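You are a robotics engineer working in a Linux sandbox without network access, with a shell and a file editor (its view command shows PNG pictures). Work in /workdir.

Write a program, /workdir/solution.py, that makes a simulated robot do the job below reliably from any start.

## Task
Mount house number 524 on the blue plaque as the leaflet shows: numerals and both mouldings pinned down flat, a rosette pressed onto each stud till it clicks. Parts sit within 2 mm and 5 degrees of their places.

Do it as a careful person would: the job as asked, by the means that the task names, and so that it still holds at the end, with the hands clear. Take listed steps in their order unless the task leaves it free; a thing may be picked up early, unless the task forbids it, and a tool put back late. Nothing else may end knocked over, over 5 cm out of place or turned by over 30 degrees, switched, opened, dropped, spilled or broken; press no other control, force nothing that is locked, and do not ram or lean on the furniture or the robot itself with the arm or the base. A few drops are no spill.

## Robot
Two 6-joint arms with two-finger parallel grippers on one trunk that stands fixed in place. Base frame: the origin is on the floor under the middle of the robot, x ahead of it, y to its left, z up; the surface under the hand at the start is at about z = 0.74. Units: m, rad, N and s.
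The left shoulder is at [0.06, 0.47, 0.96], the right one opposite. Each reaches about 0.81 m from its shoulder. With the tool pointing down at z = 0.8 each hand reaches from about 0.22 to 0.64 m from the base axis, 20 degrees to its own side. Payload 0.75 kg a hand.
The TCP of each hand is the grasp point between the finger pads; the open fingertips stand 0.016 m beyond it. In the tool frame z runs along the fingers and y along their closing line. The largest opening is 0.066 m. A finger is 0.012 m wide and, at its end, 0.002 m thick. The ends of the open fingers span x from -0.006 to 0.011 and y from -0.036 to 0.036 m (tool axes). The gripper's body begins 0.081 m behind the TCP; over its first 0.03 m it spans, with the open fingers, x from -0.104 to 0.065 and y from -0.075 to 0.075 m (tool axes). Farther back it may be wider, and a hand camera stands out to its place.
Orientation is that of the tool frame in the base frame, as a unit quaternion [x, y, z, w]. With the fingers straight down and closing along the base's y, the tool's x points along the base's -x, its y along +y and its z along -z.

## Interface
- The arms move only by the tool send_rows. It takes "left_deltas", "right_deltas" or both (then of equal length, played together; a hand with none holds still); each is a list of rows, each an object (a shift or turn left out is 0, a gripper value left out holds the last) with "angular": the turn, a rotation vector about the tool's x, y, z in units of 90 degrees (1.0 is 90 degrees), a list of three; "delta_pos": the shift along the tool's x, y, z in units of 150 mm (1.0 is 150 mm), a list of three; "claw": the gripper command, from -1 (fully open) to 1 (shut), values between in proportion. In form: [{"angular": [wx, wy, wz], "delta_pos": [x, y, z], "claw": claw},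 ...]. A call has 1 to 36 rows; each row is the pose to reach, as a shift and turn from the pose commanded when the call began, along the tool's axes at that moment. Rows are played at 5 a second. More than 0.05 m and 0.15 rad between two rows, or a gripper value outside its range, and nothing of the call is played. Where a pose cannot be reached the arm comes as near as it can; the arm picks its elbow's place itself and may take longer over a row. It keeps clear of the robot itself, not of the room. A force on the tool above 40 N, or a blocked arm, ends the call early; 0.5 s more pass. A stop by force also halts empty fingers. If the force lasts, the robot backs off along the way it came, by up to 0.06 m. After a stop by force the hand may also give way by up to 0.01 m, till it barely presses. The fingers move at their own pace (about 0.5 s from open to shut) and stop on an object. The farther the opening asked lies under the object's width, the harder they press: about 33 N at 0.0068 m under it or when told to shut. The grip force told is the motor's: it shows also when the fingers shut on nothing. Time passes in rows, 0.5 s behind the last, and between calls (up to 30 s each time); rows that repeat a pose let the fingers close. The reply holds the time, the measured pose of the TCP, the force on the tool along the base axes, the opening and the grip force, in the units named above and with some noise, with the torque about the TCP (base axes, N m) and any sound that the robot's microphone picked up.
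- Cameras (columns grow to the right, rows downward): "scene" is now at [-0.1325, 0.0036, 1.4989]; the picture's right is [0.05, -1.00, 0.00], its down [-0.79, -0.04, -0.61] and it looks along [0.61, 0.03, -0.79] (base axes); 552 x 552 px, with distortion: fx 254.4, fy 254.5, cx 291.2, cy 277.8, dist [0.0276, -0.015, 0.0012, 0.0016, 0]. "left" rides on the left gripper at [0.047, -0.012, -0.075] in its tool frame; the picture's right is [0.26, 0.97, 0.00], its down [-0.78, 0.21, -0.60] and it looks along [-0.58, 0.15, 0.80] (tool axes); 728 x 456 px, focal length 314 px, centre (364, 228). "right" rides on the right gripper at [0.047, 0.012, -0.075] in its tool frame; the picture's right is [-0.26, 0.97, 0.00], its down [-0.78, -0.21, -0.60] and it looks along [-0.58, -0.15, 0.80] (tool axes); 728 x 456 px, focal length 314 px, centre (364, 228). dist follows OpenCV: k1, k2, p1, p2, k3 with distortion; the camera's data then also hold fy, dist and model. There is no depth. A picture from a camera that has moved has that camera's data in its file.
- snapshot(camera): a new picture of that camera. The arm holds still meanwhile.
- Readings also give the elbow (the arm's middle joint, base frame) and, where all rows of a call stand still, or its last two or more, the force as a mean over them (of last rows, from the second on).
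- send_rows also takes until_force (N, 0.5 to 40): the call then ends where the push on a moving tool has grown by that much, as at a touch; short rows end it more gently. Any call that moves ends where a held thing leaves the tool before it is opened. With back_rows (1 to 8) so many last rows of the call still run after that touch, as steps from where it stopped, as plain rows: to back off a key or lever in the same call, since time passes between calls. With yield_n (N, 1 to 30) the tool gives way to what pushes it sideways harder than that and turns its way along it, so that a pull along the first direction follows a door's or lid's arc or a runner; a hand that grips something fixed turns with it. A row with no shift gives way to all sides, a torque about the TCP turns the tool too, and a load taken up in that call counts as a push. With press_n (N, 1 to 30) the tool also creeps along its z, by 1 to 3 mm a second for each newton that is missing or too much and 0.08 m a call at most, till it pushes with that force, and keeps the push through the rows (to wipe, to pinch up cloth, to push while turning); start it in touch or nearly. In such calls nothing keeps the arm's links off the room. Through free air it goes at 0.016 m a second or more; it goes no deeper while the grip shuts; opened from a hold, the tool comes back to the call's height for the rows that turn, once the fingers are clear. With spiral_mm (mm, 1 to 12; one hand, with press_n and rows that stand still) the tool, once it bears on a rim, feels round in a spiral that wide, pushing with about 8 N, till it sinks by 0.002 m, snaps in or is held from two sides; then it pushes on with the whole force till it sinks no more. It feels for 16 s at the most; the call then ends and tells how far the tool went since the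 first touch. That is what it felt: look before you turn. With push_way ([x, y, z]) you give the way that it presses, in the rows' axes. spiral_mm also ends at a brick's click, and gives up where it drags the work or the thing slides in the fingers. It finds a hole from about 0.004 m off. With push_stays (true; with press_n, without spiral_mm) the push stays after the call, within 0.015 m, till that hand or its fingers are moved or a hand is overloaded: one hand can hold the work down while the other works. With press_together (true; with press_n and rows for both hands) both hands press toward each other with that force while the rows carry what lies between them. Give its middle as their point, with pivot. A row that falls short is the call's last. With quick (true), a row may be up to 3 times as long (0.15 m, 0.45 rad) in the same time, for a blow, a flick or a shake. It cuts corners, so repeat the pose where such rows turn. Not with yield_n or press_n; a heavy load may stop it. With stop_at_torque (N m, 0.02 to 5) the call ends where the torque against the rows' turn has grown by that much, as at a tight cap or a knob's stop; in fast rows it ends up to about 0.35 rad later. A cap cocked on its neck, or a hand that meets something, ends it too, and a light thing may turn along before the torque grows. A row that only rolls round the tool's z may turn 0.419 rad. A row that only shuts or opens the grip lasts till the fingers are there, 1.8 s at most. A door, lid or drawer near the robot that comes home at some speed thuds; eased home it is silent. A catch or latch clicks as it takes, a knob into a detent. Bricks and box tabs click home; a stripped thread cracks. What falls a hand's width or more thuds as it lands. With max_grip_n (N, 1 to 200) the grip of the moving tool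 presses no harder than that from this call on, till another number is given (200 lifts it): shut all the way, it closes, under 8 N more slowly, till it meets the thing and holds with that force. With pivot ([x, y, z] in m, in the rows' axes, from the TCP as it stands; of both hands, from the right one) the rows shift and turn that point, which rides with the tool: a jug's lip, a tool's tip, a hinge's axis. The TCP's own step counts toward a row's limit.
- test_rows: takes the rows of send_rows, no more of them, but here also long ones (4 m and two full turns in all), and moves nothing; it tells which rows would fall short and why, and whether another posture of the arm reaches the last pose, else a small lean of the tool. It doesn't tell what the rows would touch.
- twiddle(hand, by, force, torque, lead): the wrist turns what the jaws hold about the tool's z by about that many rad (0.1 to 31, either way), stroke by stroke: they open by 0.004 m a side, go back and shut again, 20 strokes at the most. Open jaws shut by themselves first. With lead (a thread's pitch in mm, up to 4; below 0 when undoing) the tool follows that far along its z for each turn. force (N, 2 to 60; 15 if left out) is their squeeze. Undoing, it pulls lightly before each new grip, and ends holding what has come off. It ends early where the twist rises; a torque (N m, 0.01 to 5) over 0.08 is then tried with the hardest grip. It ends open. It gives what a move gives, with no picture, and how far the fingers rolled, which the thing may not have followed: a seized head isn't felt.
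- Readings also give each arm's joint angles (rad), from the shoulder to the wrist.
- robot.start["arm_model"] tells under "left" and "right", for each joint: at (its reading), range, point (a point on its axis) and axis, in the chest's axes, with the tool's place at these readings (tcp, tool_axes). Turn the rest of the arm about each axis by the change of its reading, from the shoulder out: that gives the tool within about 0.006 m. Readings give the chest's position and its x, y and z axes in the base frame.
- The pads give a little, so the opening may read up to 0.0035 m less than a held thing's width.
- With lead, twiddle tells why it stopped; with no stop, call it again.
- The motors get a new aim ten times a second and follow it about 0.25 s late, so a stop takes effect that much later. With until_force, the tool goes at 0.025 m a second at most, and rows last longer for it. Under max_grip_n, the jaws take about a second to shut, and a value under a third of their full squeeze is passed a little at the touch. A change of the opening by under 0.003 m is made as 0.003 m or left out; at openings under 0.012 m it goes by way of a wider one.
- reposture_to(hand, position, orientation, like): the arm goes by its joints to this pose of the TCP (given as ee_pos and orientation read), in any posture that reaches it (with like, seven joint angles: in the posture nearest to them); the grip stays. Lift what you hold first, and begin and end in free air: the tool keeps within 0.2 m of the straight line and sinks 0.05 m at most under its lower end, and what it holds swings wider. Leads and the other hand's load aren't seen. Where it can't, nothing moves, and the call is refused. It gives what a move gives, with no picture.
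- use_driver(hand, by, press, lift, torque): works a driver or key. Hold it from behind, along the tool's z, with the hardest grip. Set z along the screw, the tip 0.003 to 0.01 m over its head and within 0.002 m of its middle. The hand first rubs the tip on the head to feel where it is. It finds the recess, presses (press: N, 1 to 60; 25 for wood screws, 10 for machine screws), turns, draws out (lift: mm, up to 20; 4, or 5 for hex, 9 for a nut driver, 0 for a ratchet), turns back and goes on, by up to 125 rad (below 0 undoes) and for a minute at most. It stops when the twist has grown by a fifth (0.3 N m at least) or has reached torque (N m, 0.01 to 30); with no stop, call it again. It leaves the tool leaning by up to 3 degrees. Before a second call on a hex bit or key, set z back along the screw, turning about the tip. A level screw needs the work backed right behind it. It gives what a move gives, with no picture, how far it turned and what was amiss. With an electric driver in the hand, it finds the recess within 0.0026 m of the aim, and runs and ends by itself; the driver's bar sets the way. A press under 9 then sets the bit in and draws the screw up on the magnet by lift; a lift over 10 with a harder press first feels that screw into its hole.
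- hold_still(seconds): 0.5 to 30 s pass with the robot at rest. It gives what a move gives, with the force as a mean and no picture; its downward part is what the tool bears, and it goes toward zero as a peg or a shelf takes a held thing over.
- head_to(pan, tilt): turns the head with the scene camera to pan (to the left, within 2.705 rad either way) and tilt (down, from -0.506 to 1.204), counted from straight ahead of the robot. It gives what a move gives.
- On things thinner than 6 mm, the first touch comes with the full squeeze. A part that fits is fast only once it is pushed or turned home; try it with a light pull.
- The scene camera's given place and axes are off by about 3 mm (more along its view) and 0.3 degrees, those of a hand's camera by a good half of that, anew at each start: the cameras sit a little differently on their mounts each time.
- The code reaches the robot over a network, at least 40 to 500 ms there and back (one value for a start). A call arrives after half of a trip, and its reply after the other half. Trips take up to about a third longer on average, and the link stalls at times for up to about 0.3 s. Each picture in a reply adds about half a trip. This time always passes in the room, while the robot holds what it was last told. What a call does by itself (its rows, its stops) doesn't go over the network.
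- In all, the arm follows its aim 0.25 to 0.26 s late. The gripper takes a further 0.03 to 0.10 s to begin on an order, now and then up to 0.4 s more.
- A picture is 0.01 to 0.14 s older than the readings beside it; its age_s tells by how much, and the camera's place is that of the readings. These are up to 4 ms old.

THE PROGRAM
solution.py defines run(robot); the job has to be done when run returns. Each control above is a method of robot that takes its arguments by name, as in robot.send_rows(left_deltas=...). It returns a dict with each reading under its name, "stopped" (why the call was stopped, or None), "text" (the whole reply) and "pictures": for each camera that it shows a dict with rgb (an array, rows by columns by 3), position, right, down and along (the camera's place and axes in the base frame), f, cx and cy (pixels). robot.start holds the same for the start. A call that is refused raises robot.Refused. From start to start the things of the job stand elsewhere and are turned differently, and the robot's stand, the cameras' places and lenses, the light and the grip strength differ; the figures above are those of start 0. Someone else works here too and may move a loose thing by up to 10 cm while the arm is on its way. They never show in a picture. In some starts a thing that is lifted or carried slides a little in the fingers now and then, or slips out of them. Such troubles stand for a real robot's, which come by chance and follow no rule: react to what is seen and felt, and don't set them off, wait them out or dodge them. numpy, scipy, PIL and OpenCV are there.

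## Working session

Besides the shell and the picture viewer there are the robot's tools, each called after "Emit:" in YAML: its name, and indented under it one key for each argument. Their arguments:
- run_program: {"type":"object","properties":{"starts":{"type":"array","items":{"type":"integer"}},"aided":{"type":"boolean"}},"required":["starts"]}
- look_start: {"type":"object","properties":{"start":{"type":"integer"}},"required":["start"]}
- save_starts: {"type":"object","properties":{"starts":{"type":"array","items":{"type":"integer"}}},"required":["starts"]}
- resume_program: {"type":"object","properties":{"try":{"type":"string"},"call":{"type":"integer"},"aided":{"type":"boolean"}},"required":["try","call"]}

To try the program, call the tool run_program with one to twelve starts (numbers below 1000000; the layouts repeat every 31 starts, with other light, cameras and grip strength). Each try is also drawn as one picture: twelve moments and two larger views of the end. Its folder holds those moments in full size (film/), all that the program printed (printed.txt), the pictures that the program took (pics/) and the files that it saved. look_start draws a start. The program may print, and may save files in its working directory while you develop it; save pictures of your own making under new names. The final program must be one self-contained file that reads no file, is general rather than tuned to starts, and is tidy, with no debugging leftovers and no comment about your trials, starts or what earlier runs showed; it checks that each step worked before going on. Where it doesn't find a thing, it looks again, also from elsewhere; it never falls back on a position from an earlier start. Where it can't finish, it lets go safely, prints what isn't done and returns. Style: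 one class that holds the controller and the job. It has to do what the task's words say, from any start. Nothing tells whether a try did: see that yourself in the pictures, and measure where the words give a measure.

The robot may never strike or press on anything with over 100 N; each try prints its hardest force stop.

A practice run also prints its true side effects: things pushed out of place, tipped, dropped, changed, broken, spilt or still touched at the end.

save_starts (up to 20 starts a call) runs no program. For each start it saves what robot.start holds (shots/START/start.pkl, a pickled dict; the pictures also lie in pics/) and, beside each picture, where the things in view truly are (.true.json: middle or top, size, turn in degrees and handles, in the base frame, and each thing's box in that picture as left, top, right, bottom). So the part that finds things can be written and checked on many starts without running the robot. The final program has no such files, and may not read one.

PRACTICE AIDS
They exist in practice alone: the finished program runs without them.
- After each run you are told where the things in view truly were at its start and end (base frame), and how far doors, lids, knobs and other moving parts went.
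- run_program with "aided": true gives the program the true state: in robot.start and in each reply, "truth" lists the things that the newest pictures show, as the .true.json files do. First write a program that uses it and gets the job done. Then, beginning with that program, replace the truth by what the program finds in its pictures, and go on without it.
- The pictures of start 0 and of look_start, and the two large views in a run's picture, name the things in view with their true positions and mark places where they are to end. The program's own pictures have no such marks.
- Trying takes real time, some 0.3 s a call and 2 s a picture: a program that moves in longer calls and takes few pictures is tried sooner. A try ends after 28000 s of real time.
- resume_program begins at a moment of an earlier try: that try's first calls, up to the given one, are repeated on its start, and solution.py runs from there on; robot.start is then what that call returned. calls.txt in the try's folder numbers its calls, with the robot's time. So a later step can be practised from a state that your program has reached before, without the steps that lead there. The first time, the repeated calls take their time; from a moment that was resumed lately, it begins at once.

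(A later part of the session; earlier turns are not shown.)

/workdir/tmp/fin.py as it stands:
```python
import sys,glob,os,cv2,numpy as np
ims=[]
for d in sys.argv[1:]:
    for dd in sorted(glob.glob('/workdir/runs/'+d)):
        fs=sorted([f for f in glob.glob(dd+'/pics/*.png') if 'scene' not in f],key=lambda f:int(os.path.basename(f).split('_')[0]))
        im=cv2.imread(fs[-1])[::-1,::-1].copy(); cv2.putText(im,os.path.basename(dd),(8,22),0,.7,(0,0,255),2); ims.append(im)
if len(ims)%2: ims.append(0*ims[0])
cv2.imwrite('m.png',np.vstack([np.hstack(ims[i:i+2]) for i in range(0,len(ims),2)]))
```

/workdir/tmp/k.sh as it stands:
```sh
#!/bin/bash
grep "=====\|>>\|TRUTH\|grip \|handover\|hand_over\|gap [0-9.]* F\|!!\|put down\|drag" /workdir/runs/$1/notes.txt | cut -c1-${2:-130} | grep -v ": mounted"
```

Emit:
run_program:
  starts: [48,49,50,51,52,53,54,55,56,57,58,59]

```text
start 48: the program ran to its end; ended at 582 s after 335 calls; force stops 0; side effects: none; picture: runs/037_start48/film.png
truly, at the start (base frame, m): blue house plaque middle [0.496, -0.097, 0.752], turned 163.0 degrees; numeral five middle [0.531, 0.165, 0.755], turned -113.0 degrees; numeral two middle [0.444, 0.242, 0.755], turned -113.0 degrees; numeral four middle [0.593, 0.308, 0.755], turned -113.0 degrees; gold moulding middle [0.522, -0.33, 0.755], turned 10.0 degrees; gold moulding middle [0.531, -0.385, 0.755], turned 10.0 degrees; gold rosette middle [0.458, -0.473, 0.75], turned 100.0 degrees; gold rosette middle [0.516, -0.463, 0.75], turned 100.0 degrees; gold rosette middle [0.573, -0.454, 0.75], turned 100.0 degrees; gold rosette middle [0.63, -0.444, 0.75], turned 100.0 degrees; trim tray middle [0.534, -0.399, 0.747], turned -80.0 degrees; numeral tray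 middle [0.511, 0.258, 0.747], turned -113.0 degrees; numeral seven middle [0.562, 0.237, 0.755], turned -113.0 degrees; numeral three middle [0.477, 0.319, 0.755], turned -113.0 degrees; orange t-shirt middle [0.497, -0.69, 0.775], its own corners (two of the hem, then the upper outer ends) [[0.416, -0.685, 0.742], [0.492, -0.667, 0.741], [0.513, -0.788, 0.741], [0.436, -0.617, 0.743]], the middle of its top edge [0.589, -0.743, 0.742], 17% lying open
truly, at the end (base frame, m): blue house plaque middle [0.352, -0.085, 0.752], turned 118.0 degrees; numeral five middle [0.395, -0.142, 0.76], turned 118.0 degrees; numeral two middle [0.363, -0.08, 0.76], turned 118.0 degrees; numeral four middle [0.33, -0.018, 0.76], turned 118.0 degrees; gold moulding middle [0.408, -0.056, 0.76], turned 118.0 degrees; gold moulding middle [0.317, -0.103, 0.76], turned 118.0 degrees; gold rosette middle [0.387, -0.225, 0.765], turned 136.0 degrees; gold rosette middle [0.257, 0.023, 0.765], turned 170.0 degrees; gold rosette middle [0.468, -0.182, 0.765], turned 128.0 degrees; gold rosette middle [0.338, 0.066, 0.765], turned 158.0 degrees; orange t-shirt middle [0.497, -0.69, 0.775], its own corners (two of the hem, then the upper outer ends) [[0.416, -0.685, 0.742], [0.492, -0.667, 0.741], [0.513, -0.788, 0.741], [0.436, -0.617, 0.743]], the middle of its top edge [0.589, -0.743, 0.742], 17% lying open; trim tray middle [0.534, -0.393, 0.747], turned -80.0 degrees; numeral three middle [0.477, 0.319, 0.755], turned -113.0 degrees; numeral tray middle [0.511, 0.259, 0.747], turned -113.0 degrees; numeral seven middle [0.561, 0.237, 0.755], turned -113.0 degrees
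House number 524 is mounted.

start 49: the program ran to its end; ended at 709 s after 371 calls; force stops 0; side effects: none; picture: runs/037_start49/film.png
truly, at the start (base frame, m): blue house plaque middle [0.453, -0.015, 0.752], turned -156.0 degrees; numeral five middle [0.623, 0.277, 0.755], turned -81.0 degrees; numeral two middle [0.508, 0.296, 0.755], turned -81.0 degrees; numeral four middle [0.599, 0.431, 0.755], turned -81.0 degrees; gold moulding middle [0.547, -0.321, 0.755], turned 13.0 degrees; gold moulding middle [0.56, -0.375, 0.755], turned 13.0 degrees; gold rosette middle [0.492, -0.468, 0.75], turned 103.0 degrees; gold rosette middle [0.549, -0.454, 0.75], turned 103.0 degrees; gold rosette middle [0.605, -0.441, 0.75], turned 103.0 degrees; gold rosette middle [0.662, -0.428, 0.75], turned 103.0 degrees; trim tray middle [0.563, -0.389, 0.747], turned -77.0 degrees; orange t-shirt middle [0.497, -0.64, 0.775], its own corners (two of the hem, then the upper outer ends) [[0.416, -0.635, 0.742], [0.492, -0.617, 0.741], [0.513, -0.738, 0.741], [0.436, -0.567, 0.743]], the middle of its top edge [0.589, -0.693, 0.742], 17% lying open
truly, at the end (base frame, m): blue house plaque middle [0.385, -0.079, 0.752], turned -77.0 degrees; numeral five middle [0.357, -0.014, 0.76], turned -77.0 degrees; numeral two middle [0.373, -0.082, 0.76], turned -77.0 degrees; numeral four middle [0.389, -0.15, 0.76], turned -77.0 degrees; gold moulding middle [0.323, -0.093, 0.76], turned 103.0 degrees; gold moulding middle [0.423, -0.071, 0.76], turned 103.0 degrees; gold rosette middle [0.359, -0.229, 0.765], turned -174.0 degrees; gold rosette middle [0.449, -0.208, 0.765], turned 155.0 degrees; gold rosette middle [0.297, 0.045, 0.765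], turned 178.0 degrees; gold rosette middle [0.387, 0.065, 0.765], turned -174.0 degrees; orange t-shirt middle [0.497, -0.64, 0.775], its own corners (two of the hem, then the upper outer ends) [[0.416, -0.635, 0.742], [0.492, -0.617, 0.741], [0.513, -0.738, 0.741], [0.436, -0.567, 0.743]], the middle of its top edge [0.589, -0.693, 0.742], 17% lying open; numeral three middle [0.496, 0.379, 0.755], turned -81.0 degrees; trim tray middle [0.564, -0.388, 0.747], turned -77.0 degrees; numeral tray middle [0.556, 0.346, 0.747], turned -81.0 degrees; numeral seven middle [0.611, 0.354, 0.755], turned -81.0 degrees
House number 524 is mounted.

start 50: the program ran to its end; ended at 623 s after 355 calls; force stops 0; side effects: none; picture: runs/037_start50/film.png
truly, at the start (base frame, m): blue house plaque middle [0.48, -0.032, 0.752], turned 160.0 degrees; numeral five middle [0.598, 0.303, 0.755], turned -85.0 degrees; numeral two middle [0.485, 0.328, 0.755], turned -85.0 degrees; numeral four middle [0.584, 0.458, 0.755], turned -85.0 degrees; gold moulding middle [0.576, -0.275, 0.755], turned 5.0 degrees; gold moulding middle [0.581, -0.33, 0.755], turned 5.0 degrees; gold rosette middle [0.501, -0.412, 0.75], turned 95.0 degrees; gold rosette middle [0.559, -0.407, 0.75], turned 95.0 degrees; gold rosette middle [0.616, -0.402, 0.75], turned 95.0 degrees; gold rosette middle [0.674, -0.397, 0.75], turned 95.0 degrees; trim tray middle [0.582, -0.345, 0.747], turned -85.0 degrees; orange t-shirt middle [0.497, -0.59, 0.775], its own corners (two of the hem, then the upper outer ends) [[0.416, -0.585, 0.742], [0.492, -0.567, 0.741], [0.513, -0.688, 0.741], [0.436, -0.517, 0.743]], the middle of its top edge [0.589, -0.643, 0.742], 17% lying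 open
truly, at the end (base frame, m): blue house plaque middle [0.416, -0.094, 0.752], turned -172.0 degrees; numeral five middle [0.484, -0.073, 0.76], turned -172.0 degrees; numeral two middle [0.415, -0.082, 0.76], turned -172.0 degrees; numeral four middle [0.345, -0.091, 0.76], turned -172.0 degrees; gold moulding middle [0.408, -0.031, 0.76], turned 8.0 degrees; gold moulding middle [0.422, -0.133, 0.76], turned 8.0 degrees; gold rosette middle [0.282, -0.146, 0.765], turned 141.0 degrees; gold rosette middle [0.27, -0.055, 0.765], turned 141.0 degrees; gold rosette middle [0.548, -0.018, 0.765], turned 141.0 degrees; orange t-shirt middle [0.497, -0.59, 0.775], its own corners (two of the hem, then the upper outer ends) [[0.416, -0.585, 0.742], [0.492, -0.567, 0.741], [0.513, -0.688, 0.741], [0.436, -0.517, 0.743]], the middle of its top edge [0.589, -0.643, 0.742], 17% lying open; numeral three middle [0.478, 0.412, 0.755], turned -85.0 degrees; numeral tray middle [0.536, 0.375, 0.747], turned -85.0 degrees; numeral seven middle [0.591, 0.38, 0.755], turned -85.0 degrees; trim tray middle [0.582, -0.345, 0.747], turned -85.0 degrees
House number 524 is mounted.

start 51: the program ran to its end; ended at 730 s after 383 calls; force stops 0; side effects: none; picture: runs/037_start51/film.png
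truly, at the start (base frame, m): blue house plaque middle [0.446, -0.101, 0.752], turned 174.0 degrees; numeral five middle [0.615, 0.22, 0.755], turned -77.0 degrees; numeral two middle [0.499, 0.231, 0.755], turned -77.0 degrees; numeral four middle [0.581, 0.372, 0.755], turned -77.0 degrees; gold moulding middle [0.579, -0.308, 0.755], turned 5.0 degrees; gold moulding middle [0.584, -0.363, 0.755], turned 5.0 degrees; gold rosette middle [0.504, -0.445, 0.75], turned 95.0 degrees; gold rosette middle [0.562, -0.44, 0.75], turned 95.0 degrees; gold rosette middle [0.619, -0.435, 0.75], turned 95.0 degrees; gold rosette middle [0.677, -0.43, 0.75], turned 95.0 degrees; numeral three middle [0.481, 0.313, 0.755], turned -77.0 degrees; numeral tray middle [0.544, 0.284, 0.747], turned -77.0 degrees; trim tray middle [0.585, -0.378, 0.747], turned -85.0 degrees; numeral seven middle [0.598, 0.296, 0.755], turned -77.0 degrees; orange t-shirt middle [0.497, -0.64, 0.775], its own corners (two of the hem, then the upper outer ends) [[0.416, -0.635, 0.742], [0.492, -0.617, 0.741], [0.513, -0.738, 0.741], [0.436, -0.567, 0.743]], the middle of its top edge [0.589, -0.693, 0.742], 17% lying open
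truly, at the end (base frame, m): blue house plaque middle [0.35, -0.089, 0.752], turned 117.0 degrees; numeral five middle [0.392, -0.147, 0.76], turned 117.0 degrees; numeral two middle [0.361, -0.084, 0.76], turned 117.0 degrees; numeral four middle [0.33, -0.022, 0.76], turned 117.0 degrees; gold moulding middle [0.315, -0.107, 0.76], turned 117.0 degrees; gold moulding middle [0.406, -0.061, 0.76], turned 117.0 degrees; gold rosette middle [0.382, -0.23, 0.765], turned -179.0 degrees; gold rosette middle [0.257, 0.02, 0.765], turned -149.0 degrees; gold rosette middle [0.339, 0.062, 0.765], turned 160.0 degrees; orange t-shirt middle [0.497, -0.64, 0.775], its own corners (two of the hem, then the upper outer ends) [[0.416, -0.635, 0.742], [0.492, -0.617, 0.741], [0.513, -0.738, 0.741], [0.436, -0.567, 0.743]], the middle of its top edge [0.589, -0.693, 0.742], 17% lying open; numeral three middle [0.481, 0.313, 0.755], turned -78.0 degrees; trim tray middle [0.585, -0.378, 0.747], turned -85.0 degrees; numeral tray middle [0.544, 0.284, 0.747], turned -78.0 degrees; numeral seven middle [0.598, 0.296, 0.755], turned -78.0 degrees
upper left rosette: the part is no longer where it was; trying again
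House number 524 is mounted.

start 52: the program ran to its end; ended at 650 s after 356 calls; force stops 0; side effects: none; picture: runs/037_start52/film.png
truly, at the start (base frame, m): blue house plaque middle [0.551, -0.019, 0.752], turned -93.0 degrees; numeral five middle [0.564, 0.229, 0.755], turned -90.0 degrees; numeral two middle [0.453, 0.264, 0.755], turned -90.0 degrees; numeral four middle [0.563, 0.385, 0.755], turned -90.0 degrees; gold moulding middle [0.547, -0.325, 0.755], turned 10.0 degrees; gold moulding middle [0.557, -0.379, 0.755], turned 10.0 degrees; gold rosette middle [0.484, -0.468, 0.75], turned 100.0 degrees; gold rosette middle [0.541, -0.458, 0.75], turned 100.0 degrees; gold rosette middle [0.598, -0.448, 0.75], turned 100.0 degrees; gold rosette middle [0.655, -0.438, 0.75], turned 100.0 degrees; trim tray middle [0.559, -0.394, 0.747], turned -80.0 degrees; numeral three middle [0.453, 0.348, 0.755], turned -90.0 degrees; numeral tray middle [0.508, 0.306, 0.747], turned -90.0 degrees; numeral seven middle [0.563, 0.307, 0.755], turned -90.0 degrees; orange t-shirt middle [0.497, -0.64, 0.775], its own corners (two of the hem, then the upper outer ends) [[0.416, -0.635, 0.742], [0.492, -0.617, 0.741], [0.513, -0.738, 0.741], [0.436, -0.567, 0.743]], the middle of its top edge [0.589, -0.693, 0.742], 17% lying open
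truly, at the end (base frame, m): blue house plaque middle [0.389, -0.091, 0.752], turned -67.0 degrees; numeral five middle [0.35, -0.032, 0.76], turned -67.0 degrees; numeral two middle [0.378, -0.096, 0.76], turned -66.0 degrees; numeral four middle [0.406, -0.16, 0.76], turned -67.0 degrees; gold moulding middle [0.425, -0.075, 0.76], turned 114.0 degrees; gold moulding middle [0.332, -0.116, 0.76], turned 113.0 degrees; gold rosette middle [0.392, -0.243, 0.765], turned -168.0 degrees; gold rosette middle [0.28, 0.014, 0.765], turned 163.0 degrees; gold rosette middle [0.365, 0.051, 0.765], turned 163.0 degrees; orange t-shirt middle [0.497, -0.64, 0.775], its own corners (two of the hem, then the upper outer ends) [[0.416, -0.635, 0.742], [0.492, -0.617, 0.741], [0.513, -0.738, 0.741], [0.436, -0.567, 0.743]], the middle of its top edge [0.589, -0.693, 0.742], 17% lying open; numeral three middle [0.453, 0.348, 0.755], turned -90.0 degrees; trim tray middle [0.559, -0.393, 0.747], turned -80.0 degrees; numeral tray middle [0.508, 0.306, 0.747], turned -90.0 degrees; numeral seven middle [0.563, 0.307, 0.755], turned -90.0 degrees
House number 524 is mounted.

start 53: the program ran to its end; ended at 685 s after 408 calls; force stops 0; side effects: none; picture: runs/037_start53/film.png
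truly, at the start (base frame, m): blue house plaque middle [0.477, 0.017, 0.752], turned -158.0 degrees; numeral five middle [0.585, 0.253, 0.755], turned -97.0 degrees; numeral two middle [0.48, 0.302, 0.755], turned -97.0 degrees; numeral four middle [0.604, 0.407, 0.755], turned -97.0 degrees; gold moulding middle [0.585, -0.305, 0.755], turned 1.0 degrees; gold moulding middle [0.586, -0.36, 0.755], turned 1.0 degrees; gold rosette middle [0.501, -0.437, 0.75], turned 91.0 degrees; gold rosette middle [0.559, -0.436, 0.75], turned 91.0 degrees; gold rosette middle [0.617, -0.434, 0.75], turned 91.0 degrees; gold rosette middle [0.675, -0.433, 0.75], turned 91.0 degrees; trim tray middle [0.586, -0.375, 0.747], turned -89.0 degrees; orange t-shirt middle [0.497, -0.64, 0.775], its own corners (two of the hem, then the upper outer ends) [[0.416, -0.635, 0.742], [0.492, -0.617, 0.741], [0.513, -0.738, 0.741], [0.436, -0.567, 0.743]], the middle of its top edge [0.589, -0.693, 0.742], 17% lying open; numeral tray middle [0.54, 0.337, 0.747], turned -97.0 degrees; numeral three middle [0.49, 0.385, 0.755], turned -97.0 degrees; numeral seven middle [0.594, 0.33, 0.755], turned -97.0 degrees
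truly, at the end (base frame, m): blue house plaque middle [0.402, -0.119, 0.752], turned -109.0 degrees; numeral five middle [0.413, -0.048, 0.76], turned -108.0 degrees; numeral two middle [0.391, -0.115, 0.76], turned -109.0 degrees; numeral four middle [0.369, -0.181, 0.76], turned -109.0 degrees; gold moulding middle [0.343, -0.099, 0.76], turned 71.0 degrees; gold moulding middle [0.439, -0.131, 0.76], turned 71.0 degrees; gold rosette middle [0.303, -0.233, 0.765], turned -70.0 degrees; gold rosette middle [0.39, -0.262, 0.765], turned 139.0 degrees; gold rosette middle [0.392, 0.032, 0.765], turned 141.0 degrees; gold rosette middle [0.479, 0.003, 0.765], turned 172.0 degrees; orange t-shirt middle [0.497, -0.64, 0.775], its own corners (two of the hem, then the upper outer ends) [[0.416, -0.635, 0.742], [0.492, -0.617, 0.741], [0.513, -0.738, 0.741], [0.436, -0.567, 0.743]], the middle of its top edge [0.589, -0.693, 0.742], 17% lying open; numeral three middle [0.49, 0.385, 0.755], turned -97.0 degrees; numeral tray middle [0.539, 0.337, 0.747], turned -97.0 degrees; trim tray middle [0.587, -0.377, 0.747], turned -89.0 degrees; numeral seven middle [0.594, 0.33, 0.755], turned -97.0 degrees
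House number 524 is mounted.

start 54: the program ran to its end; ended at 738 s after 355 calls; force stops 0; side effects: none; picture: runs/037_start54/film.png
truly, at the start (base frame, m): blue house plaque middle [0.486, -0.064, 0.752], turned 177.0 degrees; numeral five middle [0.554, 0.254, 0.755], turned -105.0 degrees; numeral two middle [0.457, 0.318, 0.755], turned -105.0 degrees; gold moulding middle [0.559, -0.311, 0.755], turned 9.0 degrees; gold moulding middle [0.568, -0.365, 0.755], turned 9.0 degrees; gold rosette middle [0.493, -0.453, 0.75], turned 99.0 degrees; gold rosette middle [0.55, -0.444, 0.75], turned 99.0 degrees; gold rosette middle [0.608, -0.435, 0.75], turned 99.0 degrees; gold rosette middle [0.665, -0.427, 0.75], turned 99.0 degrees; trim tray middle [0.57, -0.38, 0.747], turned -81.0 degrees; orange t-shirt middle [0.497, -0.64, 0.775], its own corners (two of the hem, then the upper outer ends) [[0.417, -0.635, 0.742], [0.492, -0.617, 0.741], [0.514, -0.738, 0.741], [0.437, -0.567, 0.743]], the middle of its top edge [0.589, -0.692, 0.742], 17% lying open; numeral tray middle [0.522, 0.344, 0.747], turned -105.0 degrees
truly, at the end (base frame, m): blue house plaque middle [0.345, -0.07, 0.752], turned 116.0 degrees; numeral five middle [0.386, -0.128, 0.76], turned 116.0 degrees; numeral two middle [0.355, -0.065, 0.76], turned 116.0 degrees; numeral four middle [0.325, -0.003, 0.76], turned 116.0 degrees; gold moulding middle [0.401, -0.043, 0.76], turned 116.0 degrees; gold moulding middle [0.31, -0.087, 0.76], turned 116.0 degrees; gold rosette middle [0.375, -0.211, 0.765], turned 128.0 degrees; gold rosette middle [0.253, 0.04, 0.765], turned -139.0 degrees; gold rosette middle [0.458, -0.171, 0.765], turned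 34.0 degrees; gold rosette middle [0.336, 0.081, 0.765], turned 162.0 degrees; orange t-shirt middle [0.497, -0.64, 0.775], its own corners (two of the hem, then the upper outer ends) [[0.417, -0.635, 0.742], [0.492, -0.617, 0.741], [0.514, -0.738, 0.741], [0.437, -0.567, 0.743]], the middle of its top edge [0.589, -0.692, 0.742], 17% lying open; numeral three middle [0.48, 0.399, 0.755], turned -105.0 degrees; trim tray middle [0.567, -0.382, 0.747], turned -82.0 degrees; numeral tray middle [0.522, 0.344, 0.747], turned -105.0 degrees; numeral seven middle [0.575, 0.33, 0.755], turned -105.0 degrees
House number 524 is mounted.

start 55: the program ran to its end; ended at 836 s after 460 calls; force stops 0; side effects: none; picture: runs/037_start55/film.png
truly, at the start (base frame, m): blue house plaque middle [0.568, 0.031, 0.752], turned -92.0 degrees; numeral five middle [0.615, 0.308, 0.755], turned -80.0 degrees; numeral two middle [0.5, 0.324, 0.755], turned -80.0 degrees; numeral four middle [0.588, 0.461, 0.755], turned -80.0 degrees; gold moulding middle [0.606, -0.281, 0.755], turned -10.0 degrees; gold moulding middle [0.596, -0.335, 0.755], turned -10.0 degrees; gold rosette middle [0.497, -0.393, 0.75], turned 80.0 degrees; gold rosette middle [0.554, -0.404, 0.75], turned 80.0 degrees; gold rosette middle [0.611, -0.414, 0.75], turned 80.0 degrees; gold rosette middle [0.668, -0.425, 0.75], turned 80.0 degrees; trim tray middle [0.593, -0.35, 0.747], turned -100.0 degrees; orange t-shirt middle [0.497, -0.59, 0.775], its own corners (two of the hem, then the upper outer ends) [[0.416, -0.585, 0.742], [0.492, -0.567, 0.741], [0.513, -0.688, 0.741], [0.436, -0.517, 0.743]], the middle of its top edge [0.589, -0.643, 0.742], 17% lying open
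truly, at the end (base frame, m): blue house plaque middle [0.324, -0.064, 0.752], turned -103.0 degrees; numeral five middle [0.329, 0.007, 0.76], turned -103.0 degrees; numeral two middle [0.313, -0.061, 0.76], turned -103.0 degrees; numeral four middle [0.297, -0.129, 0.76], turned -103.0 degrees; gold moulding middle [0.363, -0.073, 0.76], turned 77.0 degrees; gold moulding middle [0.264, -0.049, 0.76], turned 77.0 degrees; gold rosette middle [0.236, -0.187, 0.765], turned -45.0 degrees; gold rosette middle [0.326, -0.208, 0.765], turned 105.0 degrees; gold rosette middle [0.3, 0.086, 0.765], turned 157.0 degrees; gold rosette middle [0.39, 0.065, 0.765], turned 126.0 degrees; orange t-shirt middle [0.497, -0.59, 0.775], its own corners (two of the hem, then the upper outer ends) [[0.416, -0.585, 0.742], [0.492, -0.567, 0.741], [0.513, -0.688, 0.741], [0.436, -0.517, 0.743]], the middle of its top edge [0.589, -0.643, 0.742], 17% lying open; numeral three middle [0.486, 0.407, 0.755], turned -80.0 degrees; numeral tray middle [0.547, 0.375, 0.747], turned -80.0 degrees; numeral seven middle [0.601, 0.385, 0.755], turned -80.0 degrees; trim tray middle [0.594, -0.35, 0.747], turned -101.0 degrees
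numeral 5: out of reach; trying again
numeral 5: its place is out of reach; trying again
numeral 5: stopped in row 6 (left hand): the held thing left the tool; the commanded pose is now the measured one; trying again
House number 524 is mounted.

start 56: the program ran to its end; ended at 686 s after 379 calls; force stops 0; side effects: none; picture: runs/037_start56/film.png
truly, at the start (base frame, m): blue house plaque middle [0.46, 0.041, 0.752], turned 150.0 degrees; numeral five middle [0.597, 0.272, 0.755], turned -87.0 degrees; numeral two middle [0.485, 0.302, 0.755], turned -87.0 degrees; numeral four middle [0.588, 0.428, 0.755], turned -87.0 degrees; gold moulding middle [0.562, -0.311, 0.755], turned -4.0 degrees; gold moulding middle [0.558, -0.366, 0.755], turned -4.0 degrees; gold rosette middle [0.466, -0.434, 0.75], turned 86.0 degrees; gold rosette middle [0.524, -0.439, 0.75], turned 86.0 degrees; gold rosette middle [0.582, -0.443, 0.75], turned 86.0 degrees; gold rosette middle [0.64, -0.447, 0.75], turned 86.0 degrees; trim tray middle [0.557, -0.381, 0.747], turned -94.0 degrees
truly, at the end (base frame, m): blue house plaque middle [0.349, -0.058, 0.752], turned 113.0 degrees; numeral five middle [0.386, -0.118, 0.76], turned 113.0 degrees; numeral two middle [0.36, -0.053, 0.76], turned 113.0 degrees; numeral four middle [0.333, 0.011, 0.76], turned 113.0 degrees; gold moulding middle [0.407, -0.034, 0.76], turned 113.0 degrees; gold moulding middle [0.313, -0.073, 0.76], turned 113.0 degrees; gold rosette middle [0.371, -0.2, 0.765], turned 147.0 degrees; gold rosette middle [0.456, -0.165, 0.765], turned 87.0 degrees; gold rosette middle [0.263, 0.058, 0.765], turned 118.0 degrees; gold rosette middle [0.348, 0.093, 0.765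], turned 148.0 degrees; orange t-shirt middle [0.497, -0.64, 0.775], its own corners (two of the hem, then the upper outer ends) [[0.416, -0.635, 0.742], [0.492, -0.617, 0.741], [0.513, -0.738, 0.741], [0.436, -0.567, 0.743]], the middle of its top edge [0.589, -0.693, 0.742], 17% lying open; numeral three middle [0.481, 0.385, 0.755], turned -87.0 degrees; trim tray middle [0.556, -0.381, 0.747], turned -94.0 degrees; numeral tray middle [0.538, 0.347, 0.747], turned -87.0 degrees; numeral seven middle [0.593, 0.35, 0.755], turned -87.0 degrees
lower moulding: the stud was missed; trying again
House number 524 is mounted.

start 57: the program ran to its end; ended at 600 s after 324 calls; force stops 0; side effects: none; picture: runs/037_start57/film.png
truly, at the start (base frame, m): blue house plaque middle [0.493, 0.089, 0.752], turned -161.0 degrees; numeral five middle [0.64, 0.355, 0.755], turned -66.0 degrees; numeral two middle [0.525, 0.342, 0.755], turned -66.0 degrees; numeral four middle [0.576, 0.497, 0.755], turned -66.0 degrees; gold moulding middle [0.62, -0.169, 0.755], turned 6.0 degrees; gold moulding middle [0.625, -0.224, 0.755], turned 6.0 degrees; gold rosette middle [0.546, -0.308, 0.75], turned 96.0 degrees; gold rosette middle [0.604, -0.302, 0.75], turned 96.0 degrees; gold rosette middle [0.662, -0.296, 0.75], turned 96.0 degrees; gold rosette middle [0.719, -0.29, 0.75], turned 96.0 degrees; trim tray middle [0.627, -0.239, 0.747], turned -84.0 degrees; orange t-shirt middle [0.547, -0.49, 0.775], its own corners (two of the hem, then the upper outer ends) [[0.467, -0.485, 0.742], [0.542, -0.467, 0.741], [0.564, -0.588, 0.741], [0.486, -0.417, 0.743]], the middle of its top edge [0.639, -0.542, 0.742], 17% lying open
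truly, at the end (base frame, m): blue house plaque middle [0.408, -0.102, 0.752], turned -145.0 degrees; numeral five middle [0.458, -0.052, 0.76], turned -145.0 degrees; numeral two middle [0.401, -0.092, 0.76], turned -145.0 degrees; numeral four middle [0.344, -0.132, 0.76], turned -145.0 degrees; gold moulding middle [0.372, -0.05, 0.76], turned 35.0 degrees; gold moulding middle [0.43, -0.134, 0.76], turned 35.0 degrees; gold rosette middle [0.312, -0.21, 0.765], turned -100.0 degrees; gold rosette middle [0.26, -0.134, 0.765], turned -100.0 degrees; gold rosette middle [0.542, -0.05, 0.765], turned 140.0 degrees; gold rosette middle [0.49, 0.026, 0.765], turned 132.0 degrees; orange t-shirt middle [0.547, -0.49, 0.775], its own corners (two of the hem, then the upper outer ends) [[0.467, -0.485, 0.742], [0.542, -0.467, 0.741], [0.564, -0.588, 0.741], [0.486, -0.417, 0.743]], the middle of its top edge [0.639, -0.542, 0.742], 17% lying open; numeral three middle [0.491, 0.419, 0.755], turned -66.0 degrees; numeral tray middle [0.558, 0.403, 0.747], turned -66.0 degrees; numeral seven middle [0.608, 0.426, 0.755], turned -66.0 degrees; trim tray middle [0.624, -0.24, 0.747], turned -84.0 degrees
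upper moulding: the part is no longer where it was; trying again
House number 524 is mounted.

start 58: the program ran to its end; ended at 742 s after 409 calls; force stops 0; side effects: none; picture: runs/037_start58/film.png
truly, at the start (base frame, m): blue house plaque middle [0.493, 0.054, 0.752], turned 19.0 degrees; numeral five middle [0.592, 0.322, 0.755], turned -111.0 degrees; numeral two middle [0.502, 0.395, 0.755], turned -111.0 degrees; numeral four middle [0.648, 0.468, 0.755], turned -111.0 degrees; gold moulding middle [0.599, -0.281, 0.755], turned 2.0 degrees; gold moulding middle [0.601, -0.336, 0.755], turned 2.0 degrees; gold rosette middle [0.517, -0.414, 0.75], turned 92.0 degrees; gold rosette middle [0.575, -0.412, 0.75], turned 92.0 degrees; gold rosette middle [0.633, -0.41, 0.75], turned 92.0 degrees; gold rosette middle [0.69, -0.408, 0.75], turned 92.0 degrees; trim tray middle [0.601, -0.351, 0.747], turned -88.0 degrees
truly, at the end (base frame, m): blue house plaque middle [0.346, -0.082, 0.752], turned 85.0 degrees; numeral five middle [0.352, -0.152, 0.76], turned 85.0 degrees; numeral two middle [0.358, -0.083, 0.76], turned 85.0 degrees; numeral four middle [0.363, -0.013, 0.76], turned 85.0 degrees; gold moulding middle [0.408, -0.087, 0.76], turned 85.0 degrees; gold moulding middle [0.307, -0.079, 0.76], turned 85.0 degrees; gold rosette middle [0.392, -0.226, 0.765], turned 96.0 degrees; gold rosette middle [0.323, 0.06, 0.765], turned 127.0 degrees; gold rosette middle [0.3, -0.219, 0.765], turned 4.0 degrees; gold rosette middle [0.414, 0.053, 0.765], turned 150.0 degrees; orange t-shirt middle [0.547, -0.59, 0.775], its own corners (two of the hem, then the upper outer ends) [[0.466, -0.585, 0.742], [0.542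, -0.567, 0.741], [0.563, -0.688, 0.741], [0.486, -0.517, 0.743]], the middle of its top edge [0.639, -0.643, 0.742], 17% lying open; numeral three middle [0.532, 0.474, 0.755], turned -111.0 degrees; numeral tray middle [0.568, 0.415, 0.747], turned -111.0 degrees; numeral seven middle [0.62, 0.395, 0.755], turned -111.0 degrees; trim tray middle [0.6, -0.352, 0.747], turned -88.0 degrees
upper moulding: stopped in row 8 (right hand): the held thing left the tool; the commanded pose is now the measured one; trying again
upper moulding: stopped in row 1 (right hand): the held thing left the tool; the commanded pose is now the measured one; trying again
House number 524 is mounted.

start 59: the program ran to its end; ended at 681 s after 361 calls; force stops 0; side effects: none; picture: runs/037_start59/film.png
truly, at the start (base frame, m): blue house plaque middle [0.502, -0.047, 0.752], turned 179.0 degrees; numeral five middle [0.579, 0.245, 0.755], turned -88.0 degrees; numeral two middle [0.468, 0.276, 0.755], turned -88.0 degrees; numeral four middle [0.574, 0.4, 0.755], turned -88.0 degrees; gold moulding middle [0.574, -0.311, 0.755], turned 2.0 degrees; gold moulding middle [0.576, -0.366, 0.755], turned 2.0 degrees; gold rosette middle [0.492, -0.445, 0.75], turned 92.0 degrees; gold rosette middle [0.55, -0.442, 0.75], turned 92.0 degrees; gold rosette middle [0.608, -0.44, 0.75], turned 92.0 degrees; gold rosette middle [0.666, -0.438, 0.75], turned 92.0 degrees; trim tray middle [0.576, -0.381, 0.747], turned -88.0 degrees
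truly, at the end (base frame, m): blue house plaque middle [0.409, -0.142, 0.752], turned 175.0 degrees; numeral five middle [0.48, -0.137, 0.76], turned 175.0 degrees; numeral two middle [0.41, -0.13, 0.76], turned 174.0 degrees; numeral four middle [0.341, -0.124, 0.76], turned 175.0 degrees; gold moulding middle [0.415, -0.079, 0.76], turned -5.0 degrees; gold moulding middle [0.406, -0.181, 0.76], turned -5.0 degrees; gold rosette middle [0.267, -0.164, 0.765], turned 125.0 degrees; gold rosette middle [0.275, -0.072, 0.765], turned 155.0 degrees; gold rosette middle [0.545, -0.189, 0.765], turned 127.0 degrees; gold rosette middle [0.554, -0.097, 0.765], turned 118.0 degrees; orange t-shirt middle [0.497, -0.64, 0.775], its own corners (two of the hem, then the upper outer ends) [[0.416, -0.635, 0.742], [0.492, -0.617, 0.741], [0.513, -0.738, 0.741], [0.436, -0.567, 0.743]], the middle of its top edge [0.589, -0.693, 0.742], 17% lying open; numeral three middle [0.465, 0.36, 0.755], turned -88.0 degrees; trim tray middle [0.577, -0.378, 0.747], turned -88.0 degrees; numeral tray middle [0.522, 0.32, 0.747], turned -88.0 degrees; numeral seven middle [0.577, 0.323, 0.755], turned -88.0 degrees
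House number 524 is mounted.
```

```bash
cd /workdir; python3 tmp/fin.py 037_start50 037_start51 037_start52; tmp/k.sh 037_start55 170 | head -40; echo; grep -c "snap" runs/037_start*/notes.txt
```

```text
  13 ===== numeral 5 t 26.0
  15 grip left 13 placer left lean 8 tilt 0 strain 0.17 1.14
  23   gap 0.0451 F [-2.4, 0.4, 4.5]
  48 >> numeral 5: out of reach; trying again 
  50 put down
  57 >> numeral 5: its place is out of reach; trying again 
  60 drag right [ 0.14  -0.046] [-0.23  0.  ] expect [ 379.5  -16.1 -123.6]
  82 grip left 12 placer left lean 0 tilt 19 strain 0.92 0.0
  92   gap 0.0453 F [1.3, -0.5, 4.5]
  95 !! ['stopped in row 6 (left hand): the held thing left the tool; the commanded pose is now the measured one']
  95 >> numeral 5: stopped in row 6 (left hand): the held thing left the tool; the commanded pose is now the measured one; trying again 
 100 drag left [-0.14  -0.046] [-0.12  0.  ] expect [ 318.8  -15.9 -102.4]
 112 drag left [-0.14  -0.046] [-0.039 -0.01 ] expect [302.4 -17.9 -98. ]
 125 grip left 39 placer right lean 180 tilt 180 strain 0.02 inf
 134   gap 0.0453 F [-3.2, 0.8, 5.9]
 136 handover left offer [420.   60.  960.   35.7 -77.8  90.1] grip 19 q [0.44 0.78 1.6  2.03 1.57 1.78] [ 0.74  0.62  1.43  1.55  0.77 -0.72]
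 148   gap 0.0378 F [-2.6, -3.5, 2.0]
 172 ===== numeral 2 t 335.0
 175 grip left 12 placer left lean 0 tilt 0 strain 0.01 0.07
 183   gap 0.0449 F [1.3, -0.6, 5.2]
 199 ===== numeral 4 t 378.5
 201 drag left [-0.14  -0.046] [0.057 0.057] expect [ 338.2   36.2 -109.4]
 213 grip left 12 placer left lean 0 tilt 0 strain 0.0 0.1
 221   gap 0.046 F [0.3, -0.1, 3.8]
 237 ===== upper moulding t 446.9
 240 grip right 13 placer right lean 8 tilt 0 strain 0.17 0.23
 247   gap 0.011 F [-13.5, -5.9, 3.4]
 275 ===== lower moulding t 518.8
 277 grip right 12 placer right lean 0 tilt 0 strain 0.01 0.29
 285   gap 0.011 F [-5.1, -0.9, 4.7]
 302 ===== upper left rosette t 562.6
 304 drag left [-0.14  -0.046] [-0.06  -0.104] expect [308.  -70.  -96.7]
 317 grip right 2 placer right lean 16 tilt 0 strain 0.92 0.97
 326   gap 0.0187 F [-14.6, -0.8, 3.5]
 346 !! ['heard: snap']
 350 ===== lower left rosette t 651.8
 352 grip right 1 placer right lean 8 tilt 0 strain 0.16 0.72
 360   gap 0.0189 F [-0.2, 0.2, 4.3]
 379 !! ['heard: snap']
 383 ===== upper right rosette t 704.9

runs/037_start48/notes.txt:4
runs/037_start49/notes.txt:4
runs/037_start50/notes.txt:4
runs/037_start51/notes.txt:4
runs/037_start52/notes.txt:4
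runs/037_start53/notes.txt:4
runs/037_start54/notes.txt:4
runs/037_start55/notes.txt:4
runs/037_start56/notes.txt:4
runs/037_start57/notes.txt:4
runs/037_start58/notes.txt:4
runs/037_start59/notes.txt:4
```

View /workdir/tmp/m.png

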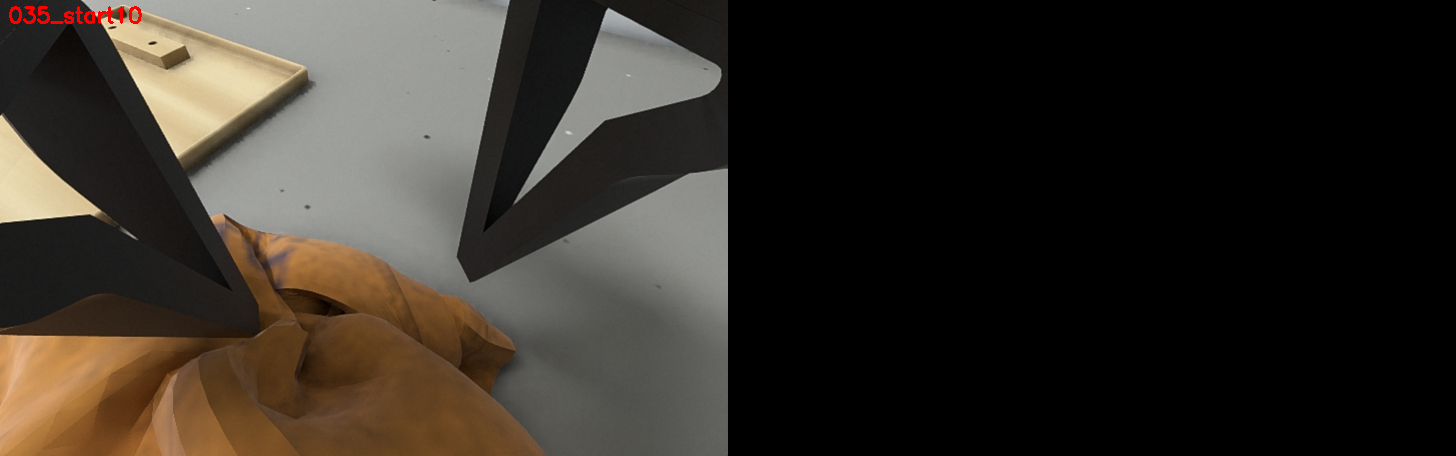

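```bash
cd /workdir; cat tmp/fin.py; ls -la tmp/m.png m.png 2>&1; sed -n 1,75p runs/037_start55/notes.txt | cut -c1-170
```

```text
import sys,glob,os,cv2,numpy as np
ims=[]
for d in sys.argv[1:]:
    for dd in sorted(glob.glob('/workdir/runs/'+d)):
        fs=sorted([f for f in glob.glob(dd+'/pics/*.png') if 'scene' not in f],key=lambda f:int(os.path.basename(f).split('_')[0]))
        im=cv2.imread(fs[-1])[::-1,::-1].copy(); cv2.putText(im,os.path.basename(dd),(8,22),0,.7,(0,0,255),2); ims.append(im)
if len(ims)%2: ims.append(0*ims[0])
cv2.imwrite('m.png',np.vstack([np.hstack(ims[i:i+2]) for i in range(0,len(ims),2)]))
-rw-r--r-- 1 agent agent 1388120 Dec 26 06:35 m.png
-rw-r--r-- 1 agent agent  375167 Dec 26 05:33 tmp/m.png
   0 in step left False
   2 in step right False
   5 survey [561.4  30.1  87.5] {'left': array([555. , 372.5, 100. ]), 'right': array([ 590. , -347.5,   80. ])}
   7   plaque l rings 5 sup 0.16 n 40 d [-12.5  -4.3  -0.3   0.3   1.6  -3. ] at [558.3   9.9  90. ]
   7   plaque l rings 8 sup 0.92 n 224 d [ 0.8 -2.3  5.2 -1.6 -4.  -4.1] at [551.1  21.2 -91.1]
   9   plaque l rings 5 sup 0.94 n 151 d [ 2.7  0.4  0.8  0.1 -0.6 -0. ] at [550.5  26.1 -91. ]
  11   plaque l rings 10 sup 0.93 n 353 d [-3.1 -1.3 -1.4 -0.1  0.3 -0. ] at [549.5  32.2 -92.8]
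  13   plaque l rings 8 sup 0.95 n 224 d [ 2.2  0.1  0.1 -0.1 -0.1 -0.2] at [550.   28.5 -92.9]
  13 ===== numeral 5 t 26.0
  15   spot sup 1.00 n 218 sides [53 55 64 66] [610.9 307.3 764.7   0.    0.2 -80.8]
  15 grip left 13 placer left lean 8 tilt 0 strain 0.17 1.14
  18   refine pick sup 1.00 n 217 sides [53 54 64 65] [610.8 307.9 763.3  -0.1   0.1 -80.8] d [-0.5  0.  -1.4 -0.  -0.1  0. ]
  21   refine pick sup 1.00 n 218 sides [53 55 64 66] [610.6 307.6 763.   -0.1   0.1 -80.8] d [ 0.2 -0.2 -0.2  0.   0.1 -0. ]
  22     sink [ 0.4 -0.1  0.6] [ 0.4 -0.1  0.6]
  22   hold left err [-0.4 -0.2 -0.5  0.1 -0.2  0.1]
  23   gap 0.0451 F [-2.4, 0.4, 4.5]
  25   load sup 0.73 [21 26 59 43] [ 0.4 -0.1  0.2 -0.1  0.3 -0.2] gap 0.0451
  27   load sup 0.74 [27 28 61 36] [ 0.4 -0.1  0.2 -0.1  0.4 -0.2] gap 0.0451
  27   plaque l rings 4 sup 0.78 n 62 d [-0.7 -0.1 -0.5  0.  -0.1 -0. ] at [549.4  30.5 -92.6]
  29     creep aim [-0.  0. 15.] at [ 0.1 -0.6 14.   0.1 -0.2 -0.1] F 2.2
  30   load sup 0.88 [38 40 61 46] [ 0.3 -0.1  0.4 -0.1  0.4 -0.3] gap 0.0451
  30   plaque l rings 2 sup 0.69 n 59 d [ 0.5 -0.3 -0.4 -0.1 -0.   0. ] at [548.7  30.2 -92.5]
  31     creep aim [-0.  -0.   8.5] at [-0.4  0.3  9.2  0.1 -0.1 -0. ] F 0.8
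  32     creep aim [-0. -0.  4.] at [ 0.5  1.   8.   0.1 -0.   0.1] F 6.1
  33     wiggle at [-2.  -2.9 -0.5 -0.7  0.5 -0.4] F 4.3
  34     creep aim [-0. -0.  4.] at [ 1.   2.1  7.3  0.3 -0.2 -0.2] F -3.2
  35   load sup 0.93 [39 42 61 54] [ 0.6 -0.2 -0.4  0.1 -0.9 -0. ] gap 0.0453
  35   plaque l rings 2 sup 0.65 n 53 d [ 1.3  0.1  0.1 -0.  -0.  -1.2] at [548.8  29.2 -93.8]
  37   load sup 0.87 [38 40 61 45] [ 0.6 -0.2 -0.4  0.1 -0.8 -0.1] gap 0.0453
  37   plaque l rings 2 sup 0.75 n 64 d [-0.3  0.1  0.  -0.   0.  -0.1] at [549.1  29.6 -93.8]
  39     creep aim [ 0. -0. 15.] at [-1.  -0.9 11.9 -0.3  0.1  0.3] F 3.0
  40   load sup 0.93 [39 42 61 54] [ 0.6 -0.2 -0.4  0.1 -0.9 -0. ] gap 0.0453
  40   plaque l rings 2 sup 0.69 n 59 d [ 0.5 -0.  -0.1 -0.  -0.   0. ] at [549.1  29.1 -93.7]
  41     creep aim [ 0.  -0.   8.5] at [ 0.2  0.9  8.7  0.2 -0.1  0. ] F 2.4
  42     creep aim [ 0. -0.  4.] at [ 1.2  1.3  8.3  0.3 -0.2 -0.1] F 8.4
  43     wiggle at [-1.3 -2.3  1.3 -0.4  0.4 -0.3] F 5.4
  44     creep aim [ 0. -0.  4.] at [ 0.6  0.2  2.1 -0.1  0.2 -0.1] F 0.9
  45     creep aim [ 0. -0. -2.] at [ 0.5  0.5  1.7  0.   0.1 -0.1] F -2.3
  46   load sup 0.98 [39 44 61 64] [ 0.7 -0.2 -0.9  0.  -5.9  0. ] gap 0.0453
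  46   plaque l rings 2 sup 0.66 n 62 d [ 0.3  0.4  0.  -0.  -0.  -0.5] at [549.5  28.9 -94.3]
  48   load sup 0.94 [36 42 61 60] [ 0.7 -0.2 -0.9  0.  -5.8  0. ] gap 0.0453
  48   plaque l rings 2 sup 0.83 n 70 d [-0.1  0.4 -0.1 -0.  -0.  -0. ] at [549.9  29.  -94.2]
  48 >> numeral 5: out of reach; trying again 
  48 recover
  50 put down
  53     creep err [ 1.4  0.1 -0.3] F 2.6
  54     creep err [ 3.1 -0.6  6.9] F 11.5
  57 >> numeral 5: its place is out of reach; trying again 
  57 recover
  60   spot sup 0.98 n 214 sides [50 54 63 66] [614.1 315.2 770.4 -13.3 -16.2 -80.5]
  60 drag right [ 0.14  -0.046] [-0.23  0.  ] expect [ 379.5  -16.1 -123.6]
  63   plaque r rings 9 sup 0.82 n 291 d [-5.8 11.5 10.5 -0.9  3.4 -1.9] at [561.9  34.  -96.1]
  65   plaque r rings 3 sup 0.77 n 157 d [-0.7 -0.3  0.  -0.  -0.  -0. ] at [550.   29.4 -94.1]
  67   plaque r rings 10 sup 0.85 n 267 d [ 1.6 -0.1 -0.1  0.  -0.1 -0. ] at [550.   27.4 -94. ]
  69   plaque r rings 10 sup 0.85 n 298 d [-0.6 -0.3  0.2  0.   0.1 -0. ] at [550.   28.3 -93.5]
  72   plaque r rings 4 sup 0.78 n 133 d [-0.2 -0.5 -0.1 -0.  -0.1  0.1] at [549.5  28.2 -93.4]
  74     creep err [ 0.7 -0.7  2. ] F 8.0
  74     sink [ 0.7 -0.7 -1. ] [ 0.7 -0.7 -1. ]
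  82   plaque r rings 10 sup 0.85 n 274 d [-2.5 -1.3  0.2  0.   0.   0.3] at [ 389.9  -11.6 -121.5]
  82 grip left 12 placer left lean 0 tilt 19 strain 0.92 0.0
  86   recognise sup 0.99 n 216 sides [51 55 64 66] [612.  314.2 769.7 -13.6 -15.8 -80.7] tilt 19 [(19, 0.99, 1.05)]
  89   refine pick sup 0.99 n 215 sides [51 55 63 66] [611.8 314.  769.7 -13.6 -15.6 -80.7] d [ 0.1 -0.3 -0.  -0.1  0.2  0. ]
  91     sink [1.5 0.2 1.7] [0.4 0.1 1.1]
  91   hold left err [-0.4 -0.3 -1.1  0.4  0.   0.3]
  92   gap 0.0453 F [1.3, -0.5, 4.5]
  94   load sup 0.74 [24 35 36 57] [-0.5 -0.2  0.5 -0.6 -0.4 -0. ] gap 0.0453
  95 !! ['stopped in row 6 (left hand): the held thing left the tool; the commanded pose is now the measured one']
  95 >> numeral 5: stopped in row 6 (left hand): the held thing left the tool; the commanded pose is now the measured one; trying again 
  95 recover
  97 in step left False
 100   spot sup 0.98 n 200 sides [52 44 61 58] [ 540.5  189.5  740.6 -118.  -135.6    0.2]
 100 drag left [-0.14  -0.046] [-0.12  0.  ] expect [ 318.8  -15.9 -102.4]
 103   plaque l rings 3 sup 0.79 n 139 d [-2.2 -3.   0.6  0.1 -0.1 -1. ] at [ 388.3   -9.3 -122.6]
 105     creep err [-0.6 -0.3  1.8] F 10.7
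 105     sink [-0.6 -0.3 -1.2] [-0.6 -0.3 -1.2]
```

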